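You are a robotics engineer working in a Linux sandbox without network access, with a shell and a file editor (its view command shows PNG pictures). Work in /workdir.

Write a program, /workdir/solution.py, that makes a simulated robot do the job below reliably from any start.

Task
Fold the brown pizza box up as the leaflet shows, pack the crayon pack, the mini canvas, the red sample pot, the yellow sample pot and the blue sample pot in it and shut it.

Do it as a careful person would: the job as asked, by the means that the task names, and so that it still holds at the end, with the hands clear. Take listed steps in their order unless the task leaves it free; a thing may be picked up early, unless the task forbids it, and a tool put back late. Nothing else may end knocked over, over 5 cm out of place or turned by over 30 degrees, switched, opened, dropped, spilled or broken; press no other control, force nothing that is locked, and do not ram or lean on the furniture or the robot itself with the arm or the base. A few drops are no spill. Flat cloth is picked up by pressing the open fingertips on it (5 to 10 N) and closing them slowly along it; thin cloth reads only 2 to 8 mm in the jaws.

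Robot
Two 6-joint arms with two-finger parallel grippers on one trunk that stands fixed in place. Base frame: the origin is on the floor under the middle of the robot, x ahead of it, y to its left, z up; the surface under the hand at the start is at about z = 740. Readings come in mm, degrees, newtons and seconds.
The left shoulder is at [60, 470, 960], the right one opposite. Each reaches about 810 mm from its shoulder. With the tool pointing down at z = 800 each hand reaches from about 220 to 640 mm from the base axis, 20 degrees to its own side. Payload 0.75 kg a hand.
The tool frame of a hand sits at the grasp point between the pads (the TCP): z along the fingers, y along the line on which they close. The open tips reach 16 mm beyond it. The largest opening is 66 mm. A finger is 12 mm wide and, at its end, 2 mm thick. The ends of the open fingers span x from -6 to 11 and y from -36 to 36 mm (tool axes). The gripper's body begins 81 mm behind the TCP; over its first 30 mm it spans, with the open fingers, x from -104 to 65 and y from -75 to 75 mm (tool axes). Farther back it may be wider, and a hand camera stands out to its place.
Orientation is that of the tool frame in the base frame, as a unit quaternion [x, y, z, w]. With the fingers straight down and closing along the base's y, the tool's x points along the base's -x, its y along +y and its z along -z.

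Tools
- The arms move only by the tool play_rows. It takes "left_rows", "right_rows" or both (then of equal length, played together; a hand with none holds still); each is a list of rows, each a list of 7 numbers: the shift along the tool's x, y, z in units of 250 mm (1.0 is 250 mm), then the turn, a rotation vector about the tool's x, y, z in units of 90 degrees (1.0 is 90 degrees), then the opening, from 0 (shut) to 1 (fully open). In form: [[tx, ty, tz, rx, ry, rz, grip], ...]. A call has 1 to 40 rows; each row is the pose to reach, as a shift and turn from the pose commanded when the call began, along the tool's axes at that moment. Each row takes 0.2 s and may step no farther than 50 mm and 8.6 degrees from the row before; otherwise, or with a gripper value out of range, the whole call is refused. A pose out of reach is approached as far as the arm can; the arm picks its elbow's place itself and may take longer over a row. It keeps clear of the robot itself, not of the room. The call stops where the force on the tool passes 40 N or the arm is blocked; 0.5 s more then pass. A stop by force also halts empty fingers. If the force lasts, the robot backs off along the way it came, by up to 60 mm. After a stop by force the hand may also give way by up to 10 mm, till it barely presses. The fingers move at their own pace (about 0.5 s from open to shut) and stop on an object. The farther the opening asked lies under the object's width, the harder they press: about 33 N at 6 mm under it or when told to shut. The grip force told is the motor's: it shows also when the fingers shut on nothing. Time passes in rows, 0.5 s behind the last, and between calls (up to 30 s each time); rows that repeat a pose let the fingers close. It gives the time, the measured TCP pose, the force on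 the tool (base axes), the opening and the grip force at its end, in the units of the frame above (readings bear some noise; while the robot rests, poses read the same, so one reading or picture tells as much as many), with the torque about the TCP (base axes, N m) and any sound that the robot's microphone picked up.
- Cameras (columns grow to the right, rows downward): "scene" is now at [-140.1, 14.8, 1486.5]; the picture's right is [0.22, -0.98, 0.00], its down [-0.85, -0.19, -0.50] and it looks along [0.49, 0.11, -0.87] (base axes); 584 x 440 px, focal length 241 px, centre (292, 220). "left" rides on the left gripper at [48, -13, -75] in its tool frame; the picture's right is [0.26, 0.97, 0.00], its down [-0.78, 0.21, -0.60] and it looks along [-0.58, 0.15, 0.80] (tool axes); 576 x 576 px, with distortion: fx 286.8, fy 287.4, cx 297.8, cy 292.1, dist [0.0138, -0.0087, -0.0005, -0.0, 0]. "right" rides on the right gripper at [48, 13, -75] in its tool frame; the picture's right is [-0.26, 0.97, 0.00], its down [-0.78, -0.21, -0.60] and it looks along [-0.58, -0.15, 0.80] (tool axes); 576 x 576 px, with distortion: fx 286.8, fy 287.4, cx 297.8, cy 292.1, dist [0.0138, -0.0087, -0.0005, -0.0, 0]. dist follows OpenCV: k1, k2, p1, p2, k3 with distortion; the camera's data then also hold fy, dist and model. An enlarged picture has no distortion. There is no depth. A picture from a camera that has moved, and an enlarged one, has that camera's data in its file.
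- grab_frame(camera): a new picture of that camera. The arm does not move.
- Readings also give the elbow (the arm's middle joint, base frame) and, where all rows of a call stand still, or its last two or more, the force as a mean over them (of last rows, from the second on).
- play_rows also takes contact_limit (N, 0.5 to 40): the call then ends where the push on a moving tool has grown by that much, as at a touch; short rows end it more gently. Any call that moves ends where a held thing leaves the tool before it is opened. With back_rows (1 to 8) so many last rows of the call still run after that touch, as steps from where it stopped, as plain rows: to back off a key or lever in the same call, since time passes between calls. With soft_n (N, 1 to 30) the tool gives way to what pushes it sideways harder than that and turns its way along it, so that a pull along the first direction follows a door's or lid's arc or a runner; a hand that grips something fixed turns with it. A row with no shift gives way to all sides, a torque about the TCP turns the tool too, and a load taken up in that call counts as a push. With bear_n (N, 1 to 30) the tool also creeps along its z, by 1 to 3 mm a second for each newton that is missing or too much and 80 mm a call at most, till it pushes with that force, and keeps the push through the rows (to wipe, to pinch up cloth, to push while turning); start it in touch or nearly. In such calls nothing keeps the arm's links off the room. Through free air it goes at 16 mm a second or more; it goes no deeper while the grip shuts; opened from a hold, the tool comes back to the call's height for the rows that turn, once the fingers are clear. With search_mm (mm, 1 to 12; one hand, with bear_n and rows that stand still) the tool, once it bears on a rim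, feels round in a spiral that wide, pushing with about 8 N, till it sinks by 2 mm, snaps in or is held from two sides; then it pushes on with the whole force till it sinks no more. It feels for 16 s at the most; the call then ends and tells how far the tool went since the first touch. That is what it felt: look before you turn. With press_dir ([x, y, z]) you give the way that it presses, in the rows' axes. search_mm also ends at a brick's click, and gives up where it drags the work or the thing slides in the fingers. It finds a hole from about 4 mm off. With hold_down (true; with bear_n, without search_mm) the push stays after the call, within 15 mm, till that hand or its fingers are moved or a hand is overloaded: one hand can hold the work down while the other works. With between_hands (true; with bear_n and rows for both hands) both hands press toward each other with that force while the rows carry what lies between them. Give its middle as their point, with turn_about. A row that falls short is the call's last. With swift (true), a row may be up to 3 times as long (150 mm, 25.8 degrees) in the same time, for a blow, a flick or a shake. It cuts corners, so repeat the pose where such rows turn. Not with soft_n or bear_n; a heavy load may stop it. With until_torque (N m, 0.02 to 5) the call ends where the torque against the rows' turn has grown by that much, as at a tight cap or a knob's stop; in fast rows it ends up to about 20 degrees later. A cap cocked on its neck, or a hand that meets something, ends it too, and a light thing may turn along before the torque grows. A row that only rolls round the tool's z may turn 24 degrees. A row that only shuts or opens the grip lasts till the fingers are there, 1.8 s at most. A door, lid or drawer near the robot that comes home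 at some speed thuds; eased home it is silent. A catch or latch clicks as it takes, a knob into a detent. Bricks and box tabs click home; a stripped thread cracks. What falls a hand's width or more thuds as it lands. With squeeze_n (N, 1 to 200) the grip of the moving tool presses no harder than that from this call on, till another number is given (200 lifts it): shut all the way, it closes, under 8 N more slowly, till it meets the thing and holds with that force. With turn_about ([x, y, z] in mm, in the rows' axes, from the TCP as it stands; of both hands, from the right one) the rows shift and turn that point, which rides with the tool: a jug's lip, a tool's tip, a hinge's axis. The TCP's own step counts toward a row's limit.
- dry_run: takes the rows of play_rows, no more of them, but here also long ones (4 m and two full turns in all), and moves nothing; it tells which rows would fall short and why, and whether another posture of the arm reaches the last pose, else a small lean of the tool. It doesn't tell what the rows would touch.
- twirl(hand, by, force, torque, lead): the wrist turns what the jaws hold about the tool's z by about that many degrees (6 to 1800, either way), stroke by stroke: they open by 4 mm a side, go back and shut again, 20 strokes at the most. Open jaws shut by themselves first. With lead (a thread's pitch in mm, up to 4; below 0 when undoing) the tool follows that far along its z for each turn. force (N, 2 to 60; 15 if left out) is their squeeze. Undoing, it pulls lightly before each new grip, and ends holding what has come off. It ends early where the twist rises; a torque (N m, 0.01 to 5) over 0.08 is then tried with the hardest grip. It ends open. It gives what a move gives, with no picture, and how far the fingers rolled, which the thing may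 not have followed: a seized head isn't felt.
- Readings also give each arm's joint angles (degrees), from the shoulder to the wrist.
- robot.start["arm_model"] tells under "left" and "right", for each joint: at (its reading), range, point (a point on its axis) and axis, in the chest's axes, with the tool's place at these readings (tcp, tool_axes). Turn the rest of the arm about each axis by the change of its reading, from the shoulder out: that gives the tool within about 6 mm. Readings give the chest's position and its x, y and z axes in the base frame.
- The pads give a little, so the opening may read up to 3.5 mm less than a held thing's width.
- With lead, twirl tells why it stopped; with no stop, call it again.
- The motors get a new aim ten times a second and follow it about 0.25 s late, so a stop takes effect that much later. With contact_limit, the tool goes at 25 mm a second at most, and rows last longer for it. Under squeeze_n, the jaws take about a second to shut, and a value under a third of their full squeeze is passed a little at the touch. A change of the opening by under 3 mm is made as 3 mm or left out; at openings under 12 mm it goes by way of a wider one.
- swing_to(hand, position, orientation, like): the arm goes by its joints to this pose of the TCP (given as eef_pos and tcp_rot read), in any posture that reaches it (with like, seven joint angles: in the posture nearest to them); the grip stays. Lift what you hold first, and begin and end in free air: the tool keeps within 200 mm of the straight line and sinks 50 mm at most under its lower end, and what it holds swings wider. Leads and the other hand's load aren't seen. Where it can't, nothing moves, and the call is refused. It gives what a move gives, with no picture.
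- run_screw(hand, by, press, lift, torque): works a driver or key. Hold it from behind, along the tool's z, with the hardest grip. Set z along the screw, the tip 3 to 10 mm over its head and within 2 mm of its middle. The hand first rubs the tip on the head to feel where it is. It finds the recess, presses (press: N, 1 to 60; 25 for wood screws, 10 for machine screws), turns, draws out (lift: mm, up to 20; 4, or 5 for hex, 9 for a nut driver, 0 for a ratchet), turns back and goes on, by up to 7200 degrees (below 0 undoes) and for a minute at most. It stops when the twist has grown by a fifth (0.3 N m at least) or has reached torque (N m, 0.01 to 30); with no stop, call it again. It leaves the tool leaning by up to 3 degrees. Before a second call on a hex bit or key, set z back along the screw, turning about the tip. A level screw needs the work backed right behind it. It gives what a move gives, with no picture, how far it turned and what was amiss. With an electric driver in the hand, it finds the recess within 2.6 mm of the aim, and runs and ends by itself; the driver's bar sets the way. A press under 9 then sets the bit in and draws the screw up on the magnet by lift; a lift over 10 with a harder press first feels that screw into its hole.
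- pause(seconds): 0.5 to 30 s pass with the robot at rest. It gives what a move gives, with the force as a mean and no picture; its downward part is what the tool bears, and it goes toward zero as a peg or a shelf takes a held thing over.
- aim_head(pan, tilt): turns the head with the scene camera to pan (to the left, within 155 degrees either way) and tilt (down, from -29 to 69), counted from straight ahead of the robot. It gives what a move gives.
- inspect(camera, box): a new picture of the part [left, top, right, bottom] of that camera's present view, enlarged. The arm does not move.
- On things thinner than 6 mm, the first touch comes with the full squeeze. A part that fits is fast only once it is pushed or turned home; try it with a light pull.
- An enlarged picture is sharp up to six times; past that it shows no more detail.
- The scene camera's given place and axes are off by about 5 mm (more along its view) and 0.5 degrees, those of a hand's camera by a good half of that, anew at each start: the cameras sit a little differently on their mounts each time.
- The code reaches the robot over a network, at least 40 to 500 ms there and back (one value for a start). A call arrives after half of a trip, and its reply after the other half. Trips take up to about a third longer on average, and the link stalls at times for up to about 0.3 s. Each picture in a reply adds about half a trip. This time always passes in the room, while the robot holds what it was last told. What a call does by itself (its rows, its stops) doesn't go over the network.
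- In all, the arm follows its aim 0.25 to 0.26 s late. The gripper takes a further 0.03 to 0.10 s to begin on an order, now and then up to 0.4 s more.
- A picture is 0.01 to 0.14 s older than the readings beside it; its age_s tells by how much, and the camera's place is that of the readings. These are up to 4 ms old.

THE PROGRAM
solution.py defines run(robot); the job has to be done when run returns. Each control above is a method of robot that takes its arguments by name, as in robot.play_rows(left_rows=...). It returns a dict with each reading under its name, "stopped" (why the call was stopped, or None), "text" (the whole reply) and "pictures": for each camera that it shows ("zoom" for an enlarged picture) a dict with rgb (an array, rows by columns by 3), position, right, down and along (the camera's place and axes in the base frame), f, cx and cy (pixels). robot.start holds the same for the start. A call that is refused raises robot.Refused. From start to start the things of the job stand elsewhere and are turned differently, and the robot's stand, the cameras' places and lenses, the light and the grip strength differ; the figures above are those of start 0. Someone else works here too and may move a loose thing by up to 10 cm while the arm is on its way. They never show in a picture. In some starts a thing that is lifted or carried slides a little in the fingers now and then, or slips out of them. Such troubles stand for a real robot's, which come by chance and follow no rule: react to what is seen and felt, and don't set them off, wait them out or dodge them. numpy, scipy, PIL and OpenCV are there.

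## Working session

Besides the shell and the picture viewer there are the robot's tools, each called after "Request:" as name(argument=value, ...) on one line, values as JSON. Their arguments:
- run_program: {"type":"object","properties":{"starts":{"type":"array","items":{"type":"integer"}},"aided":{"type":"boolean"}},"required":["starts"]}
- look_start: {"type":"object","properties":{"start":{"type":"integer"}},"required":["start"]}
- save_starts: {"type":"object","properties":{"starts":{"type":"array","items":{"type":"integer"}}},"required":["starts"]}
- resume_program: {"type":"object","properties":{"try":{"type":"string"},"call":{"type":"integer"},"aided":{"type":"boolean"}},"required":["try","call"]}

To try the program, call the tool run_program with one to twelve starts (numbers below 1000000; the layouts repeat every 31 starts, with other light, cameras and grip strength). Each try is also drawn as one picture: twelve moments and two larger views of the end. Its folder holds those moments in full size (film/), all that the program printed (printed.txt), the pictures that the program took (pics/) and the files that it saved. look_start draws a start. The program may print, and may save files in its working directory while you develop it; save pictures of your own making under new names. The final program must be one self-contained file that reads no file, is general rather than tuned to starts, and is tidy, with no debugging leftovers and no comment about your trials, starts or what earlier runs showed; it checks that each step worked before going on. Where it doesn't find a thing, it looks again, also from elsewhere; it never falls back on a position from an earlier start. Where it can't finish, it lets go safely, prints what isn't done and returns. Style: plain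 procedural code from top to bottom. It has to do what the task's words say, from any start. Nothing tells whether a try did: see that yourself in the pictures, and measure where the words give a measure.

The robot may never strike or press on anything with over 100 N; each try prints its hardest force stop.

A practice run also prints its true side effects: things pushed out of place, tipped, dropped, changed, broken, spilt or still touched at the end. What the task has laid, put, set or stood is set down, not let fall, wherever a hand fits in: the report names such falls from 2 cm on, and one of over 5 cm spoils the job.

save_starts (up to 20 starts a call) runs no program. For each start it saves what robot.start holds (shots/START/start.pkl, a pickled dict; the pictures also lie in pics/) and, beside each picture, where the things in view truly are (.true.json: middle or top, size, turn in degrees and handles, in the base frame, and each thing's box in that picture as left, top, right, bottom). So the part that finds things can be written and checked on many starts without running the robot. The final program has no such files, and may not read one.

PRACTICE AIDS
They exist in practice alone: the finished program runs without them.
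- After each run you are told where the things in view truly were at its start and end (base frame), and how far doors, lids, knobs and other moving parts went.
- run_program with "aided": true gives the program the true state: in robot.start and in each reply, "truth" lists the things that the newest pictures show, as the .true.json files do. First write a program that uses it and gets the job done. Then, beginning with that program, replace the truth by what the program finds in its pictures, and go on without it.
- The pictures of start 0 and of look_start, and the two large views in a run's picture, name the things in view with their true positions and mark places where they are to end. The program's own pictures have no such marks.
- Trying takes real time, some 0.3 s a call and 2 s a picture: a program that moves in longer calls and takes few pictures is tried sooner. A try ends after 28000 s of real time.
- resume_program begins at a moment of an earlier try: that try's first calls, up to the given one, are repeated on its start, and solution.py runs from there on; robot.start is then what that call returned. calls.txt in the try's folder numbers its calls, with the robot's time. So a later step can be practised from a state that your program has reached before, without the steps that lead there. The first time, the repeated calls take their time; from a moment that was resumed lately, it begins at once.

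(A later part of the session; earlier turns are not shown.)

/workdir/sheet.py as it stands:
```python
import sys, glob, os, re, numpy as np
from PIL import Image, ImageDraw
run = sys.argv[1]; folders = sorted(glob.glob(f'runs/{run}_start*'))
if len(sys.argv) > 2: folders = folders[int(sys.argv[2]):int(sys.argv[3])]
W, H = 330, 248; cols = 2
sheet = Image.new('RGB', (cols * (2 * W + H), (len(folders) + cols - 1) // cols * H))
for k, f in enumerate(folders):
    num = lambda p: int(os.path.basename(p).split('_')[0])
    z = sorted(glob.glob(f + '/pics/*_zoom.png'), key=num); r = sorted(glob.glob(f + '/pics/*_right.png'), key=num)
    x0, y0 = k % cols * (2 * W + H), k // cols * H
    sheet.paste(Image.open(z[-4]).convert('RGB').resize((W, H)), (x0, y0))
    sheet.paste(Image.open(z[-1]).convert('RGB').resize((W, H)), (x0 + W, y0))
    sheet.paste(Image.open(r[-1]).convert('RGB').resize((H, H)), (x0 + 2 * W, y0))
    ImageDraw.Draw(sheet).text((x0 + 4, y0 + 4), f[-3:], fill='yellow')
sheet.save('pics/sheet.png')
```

```bash
cd /workdir && python3 sheet.py 121; awk '/STEP pack/{p=1} p' runs/121_start219/log.txt | grep -v -E "spot|  see|plan" | cut -c1-170 | head -40
```

```text
#434 979s STEP pack
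#444 1004s take mini canvas right height -0.67 width 50.3 tilt 12.0 off 0.0 to [346.3 -10.6 85.0]
#448 1017s   put r err [0.2 1.5 4.6] tipz 10.7 F [-2.1 -4.5 -1.4] g 50.3
#453 1021s STEP pack
#461 1044s take yellow sample pot right height -0.51 width 32.9 tilt 0.0 off 0.0 to [431.3 -48.2 85.0]
#465 1054s   put r err [1.2 0.9 5.3] tipz 10.9 F [-4.2 -5.2 0.7] g 32.9
#470 1058s STEP pack
#480 1078s take blue sample pot right height -0.33 width 32.8 tilt 42.0 off 0.0 to [410.9 -6.2 85.0]
#484 1089s   put r err [-1.0 0.4 0.7] tipz 9.8 F [0.4 1.7 -0.9] g 32.8
#489 1093s STEP pack
#492 1101s push crayon pack right [528.0 -20.1 349.3] [536.3 24.2 349.3] [0.4 2.0 -6.0] [528.0 -20.1 349.3] [0.3 0.6 -0.7] [0.3 0.6 -0.7]
#501 1126s STEP pack
#508 1139s take red sample pot right height 0.92 width 33.0 tilt 34.0 off 0.0 to [424.6 -96.5 85.1]
#512 1152s   put r err [-1.4 -0.0 1.6] tipz 11.2 F [-0.2 -0.8 1.2] g 33.0
#517 1156s STEP pack
#528 1180s take crayon pack left height 1.25 width 50.5 tilt 15.6 off 30.0 to [502.0 289.5 -77.2]
#529 1181s   travel left 220 80 23 need 14.5 got 13.3
#532 1191s   put l err [-0.7 -0.2 1.0] tipz 10.1 F [-2.7 1.0 -0.4] g 50.5
#537 1196s STEP pack
#540 1204s   travel left 40 0 38 need 6.6 got 7.1
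#547 1224s take crayon pack left height 2.6 width 50.5 tilt 15.6 off 30.0 to [346.3 -83.8 85.0]
#548 1225s   travel left 150 80 24 need 9.4 got 11.4
#549 1233s   astray left [2.0 -1.2 9.1]
#552 1238s   put l err [0.1 0.8 2.9] tipz 14.9 F [-3.6 7.7 0.8] g 49.3
#556 1242s STEP pack
#557 1242s STEP lid
#576 1306s   tuck r err [-0.4 0.5 2.7] tipz 107.1 F [1.5 0.7 0.1] g 52.6
#577 1309s   tuck r err [-0.1 1.1 3.2] tipz 101.7 F [0.2 -1.4 -0.1] g 43.2
#578 1310s   tuck r err [-0.9 0.8 1.3] tipz 86.0 F [-0.6 -1.5 -0.7] g 43.2
#579 1312s   tuck r err [-0.7 1.0 -0.4] tipz 73.7 F [1.3 0.3 -0.2] g 43.3
#580 1314s   tuck r err [-2.0 -0.6 -0.9] tipz 65.3 F [-0.3 -0.6 0.3] g 38.2
#581 1317s   tuck r err [-2.3 -1.2 -2.0] tipz 65.2 F [0.4 0.2 0.0] g 56.5
#582 1319s   tuck r err [-3.0 -1.7 -1.8] tipz 59.9 F [0.8 -1.7 -1.0] g 59.5
#583 1321s   tuck r err [-2.3 -1.6 -1.4] tipz 50.5 F [0.3 1.3 1.0] g 62.5
#592 1339s DONE
```

View /workdir/pics/sheet.png

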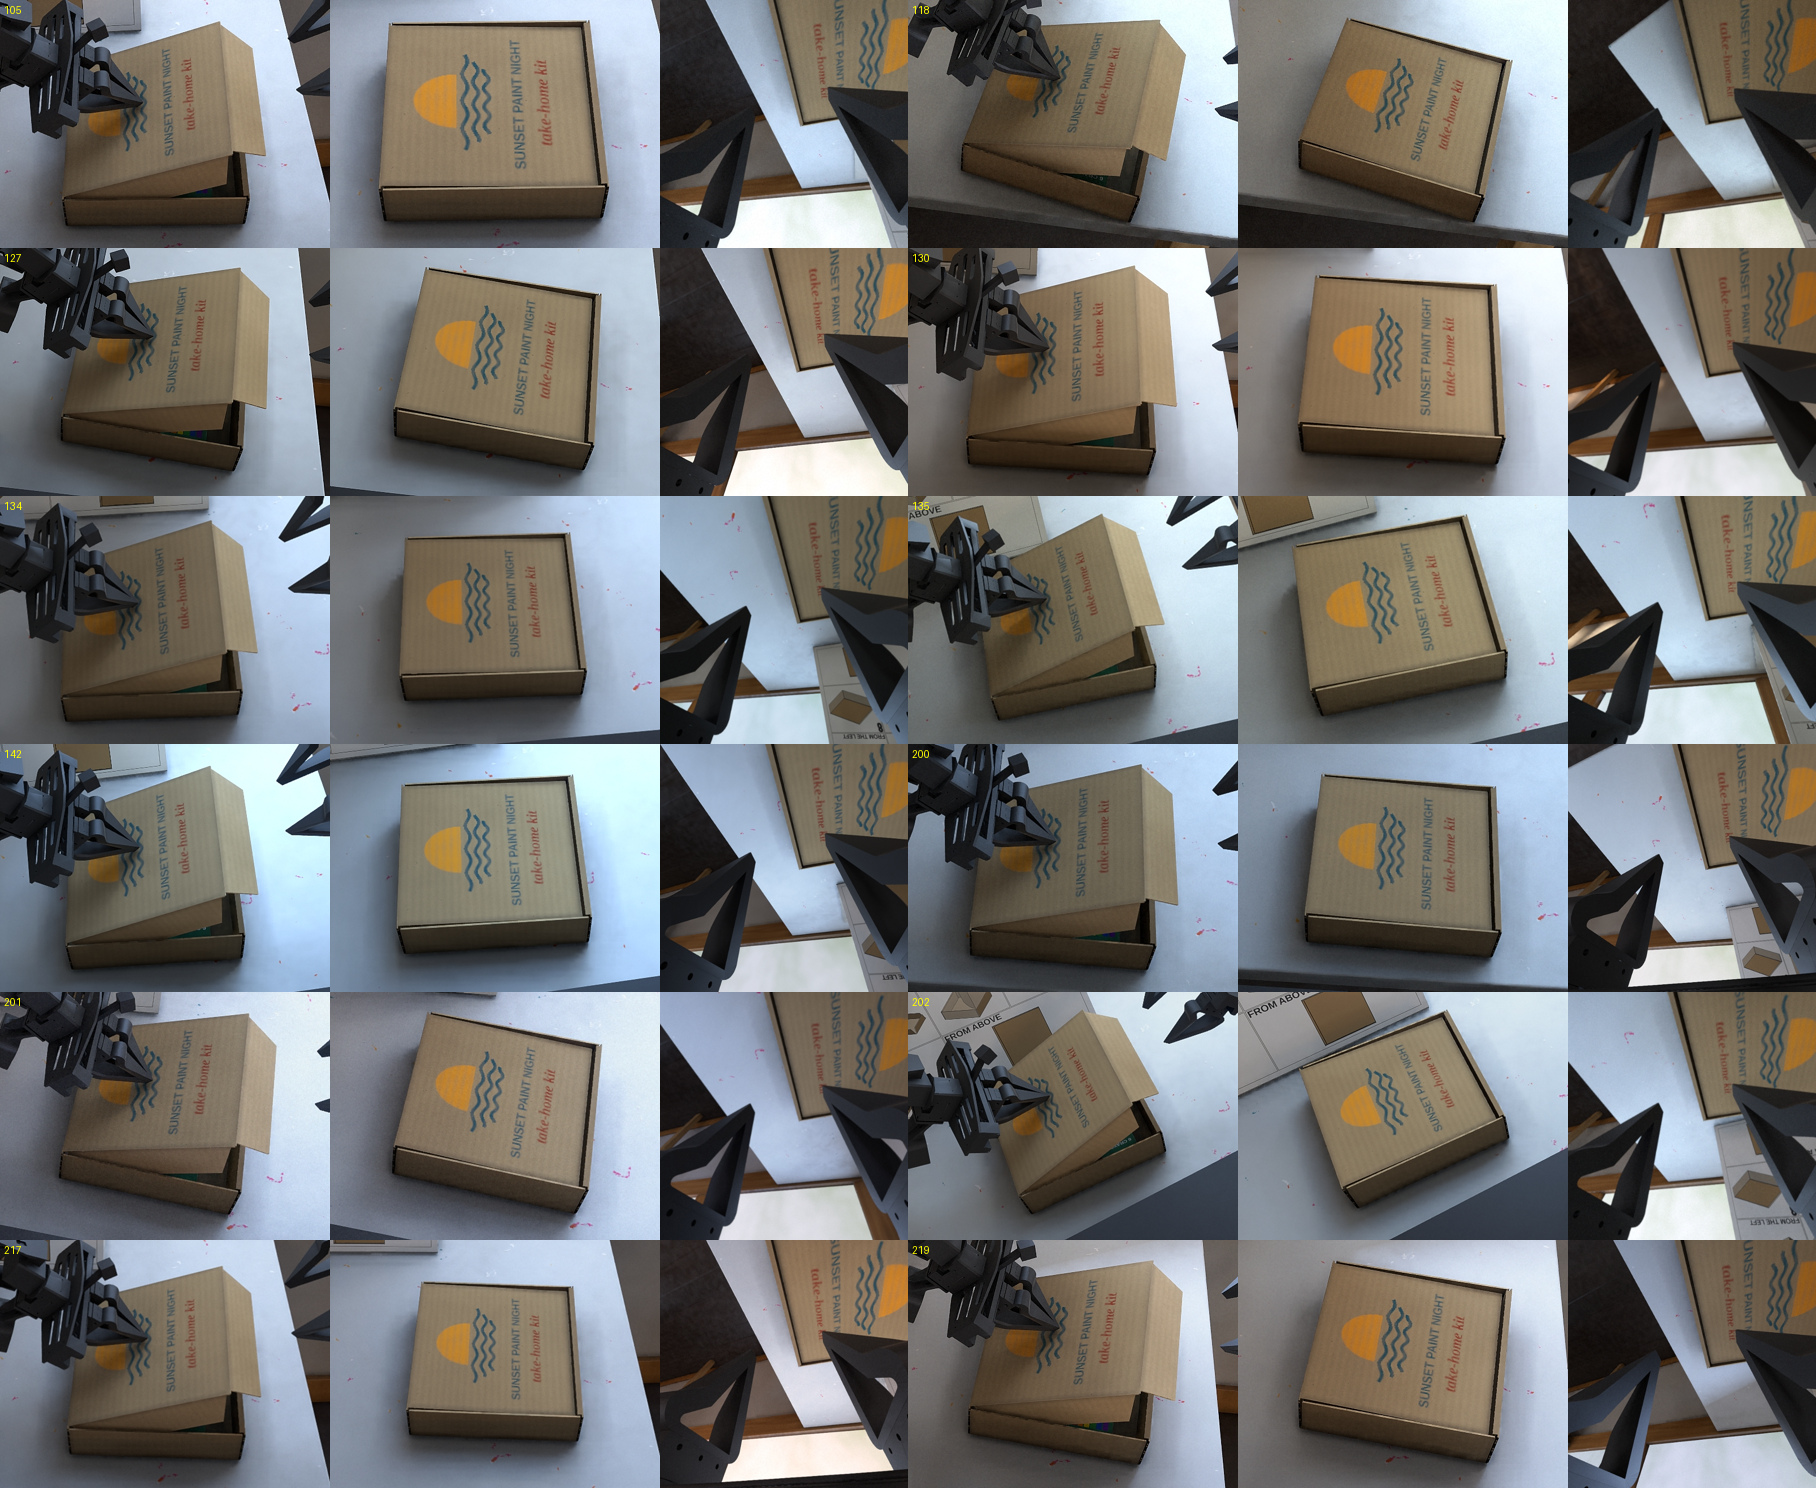

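```bash
cd /workdir && cp -r src old/src_121 && python3 final.py && cp solution.py old/final_122.py && diff old/final_100.py solution.py; python3 -m py_compile solution.py && ls runs | sed 's/.*start//' | sort -n | uniq | tr '\n' ' ' | tail -c 400
```

```text
2249 lines; longest 148
1204c1204,1205
<         move(hand, *pin_way(name)[1:], step=8, squeeze_n=200)
---
>         move(hand, *pin_way(name)[1:3], step=8, squeeze_n=200)
>         move(hand, pin_way(name)[3])
1377,1380c1378,1381
<                  (18, 88, 40, 40, (2, -3)), (21, 77, 40, 40, (1, -3)), (21, 66, 38, 40, (0, -5)), (20, 57, 34, 40, (0, -5)),
<                  (16, 53, 28, 40, (0, -7)), (12, 53, 22, 40, (0, -10)), (14, 54, 24, 40, (0, -4)), (21, 53, 33, 40, (0, -4)),
<                  (36, 54, 50, 35, (0, -3)), (44, 40, 54, 25, (0, -3)), (40, 25, 47, 15, (0, -3)), (32, 14, 37, 6, (0, -3)), (25, 7, 29, 0, (0, -3))]
<     marks += [(16, 7, 18, 0, (0, -1)), (9, 8, 10, 0), (5.5, 8, 3, 0), (5.5, 7, 6, 0, (0, -15)), (15, 14, 25, 0), (15, 100, 25, 0)]
---
>                  (18, 88, 40, 40, (2, -3)), (21, 77, 40, 40, (1, -3)), (21, 66, 36, 40, (0, -5)), (20, 57, 32, 40, (0, -5)),
>                  (20, 53, 30, 40, (0, -5)), (32, 53, 43, 35, (0, -3)), (38, 41, 45, 25, (0, -3)), (36, 27, 41, 15, (0, -3)),
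>                  (31, 14, 35, 6, (0, -3)), (25, 7, 28, 0, (0, -3))]
>     marks += [(16, 7, 18, 0, (0, -1)), (9, 8, 10, 0), (5.5, 8, 3, 0), (5.5, 7, 6, 0, (0, -15)), (26, 14, 52, 0), (26, 100, 52, 0)]
1396c1397
<                                           (2, 53, 20, 2, 15), (2, 53, 0, 1, 23), (1.5, 53, -10, 0, 25), (-10, 62), (-40, 110))]
---
>                                           (2, 53, 20, 2, 15), (2, 53, 0, 1, 23), (1.5, 53, 0, 0, 25), (-10, 62), (-40, 110))]
0 1 4 8 9 10 13 15 16 22 23 24 26 27 28 30 31 33 36 38 39 40 42 43 49 50 51 52 53 57 65 68 72 76 77 78 79 87 90 91 96 99 100 103 105 107 110 111 118 122 125 126 127 129 130 134 135 136 141 142 200 201 202 205 206 207 208 209 210 212 213 214 215 216 217 218 219 220 221 222 223 224 225 226 
```

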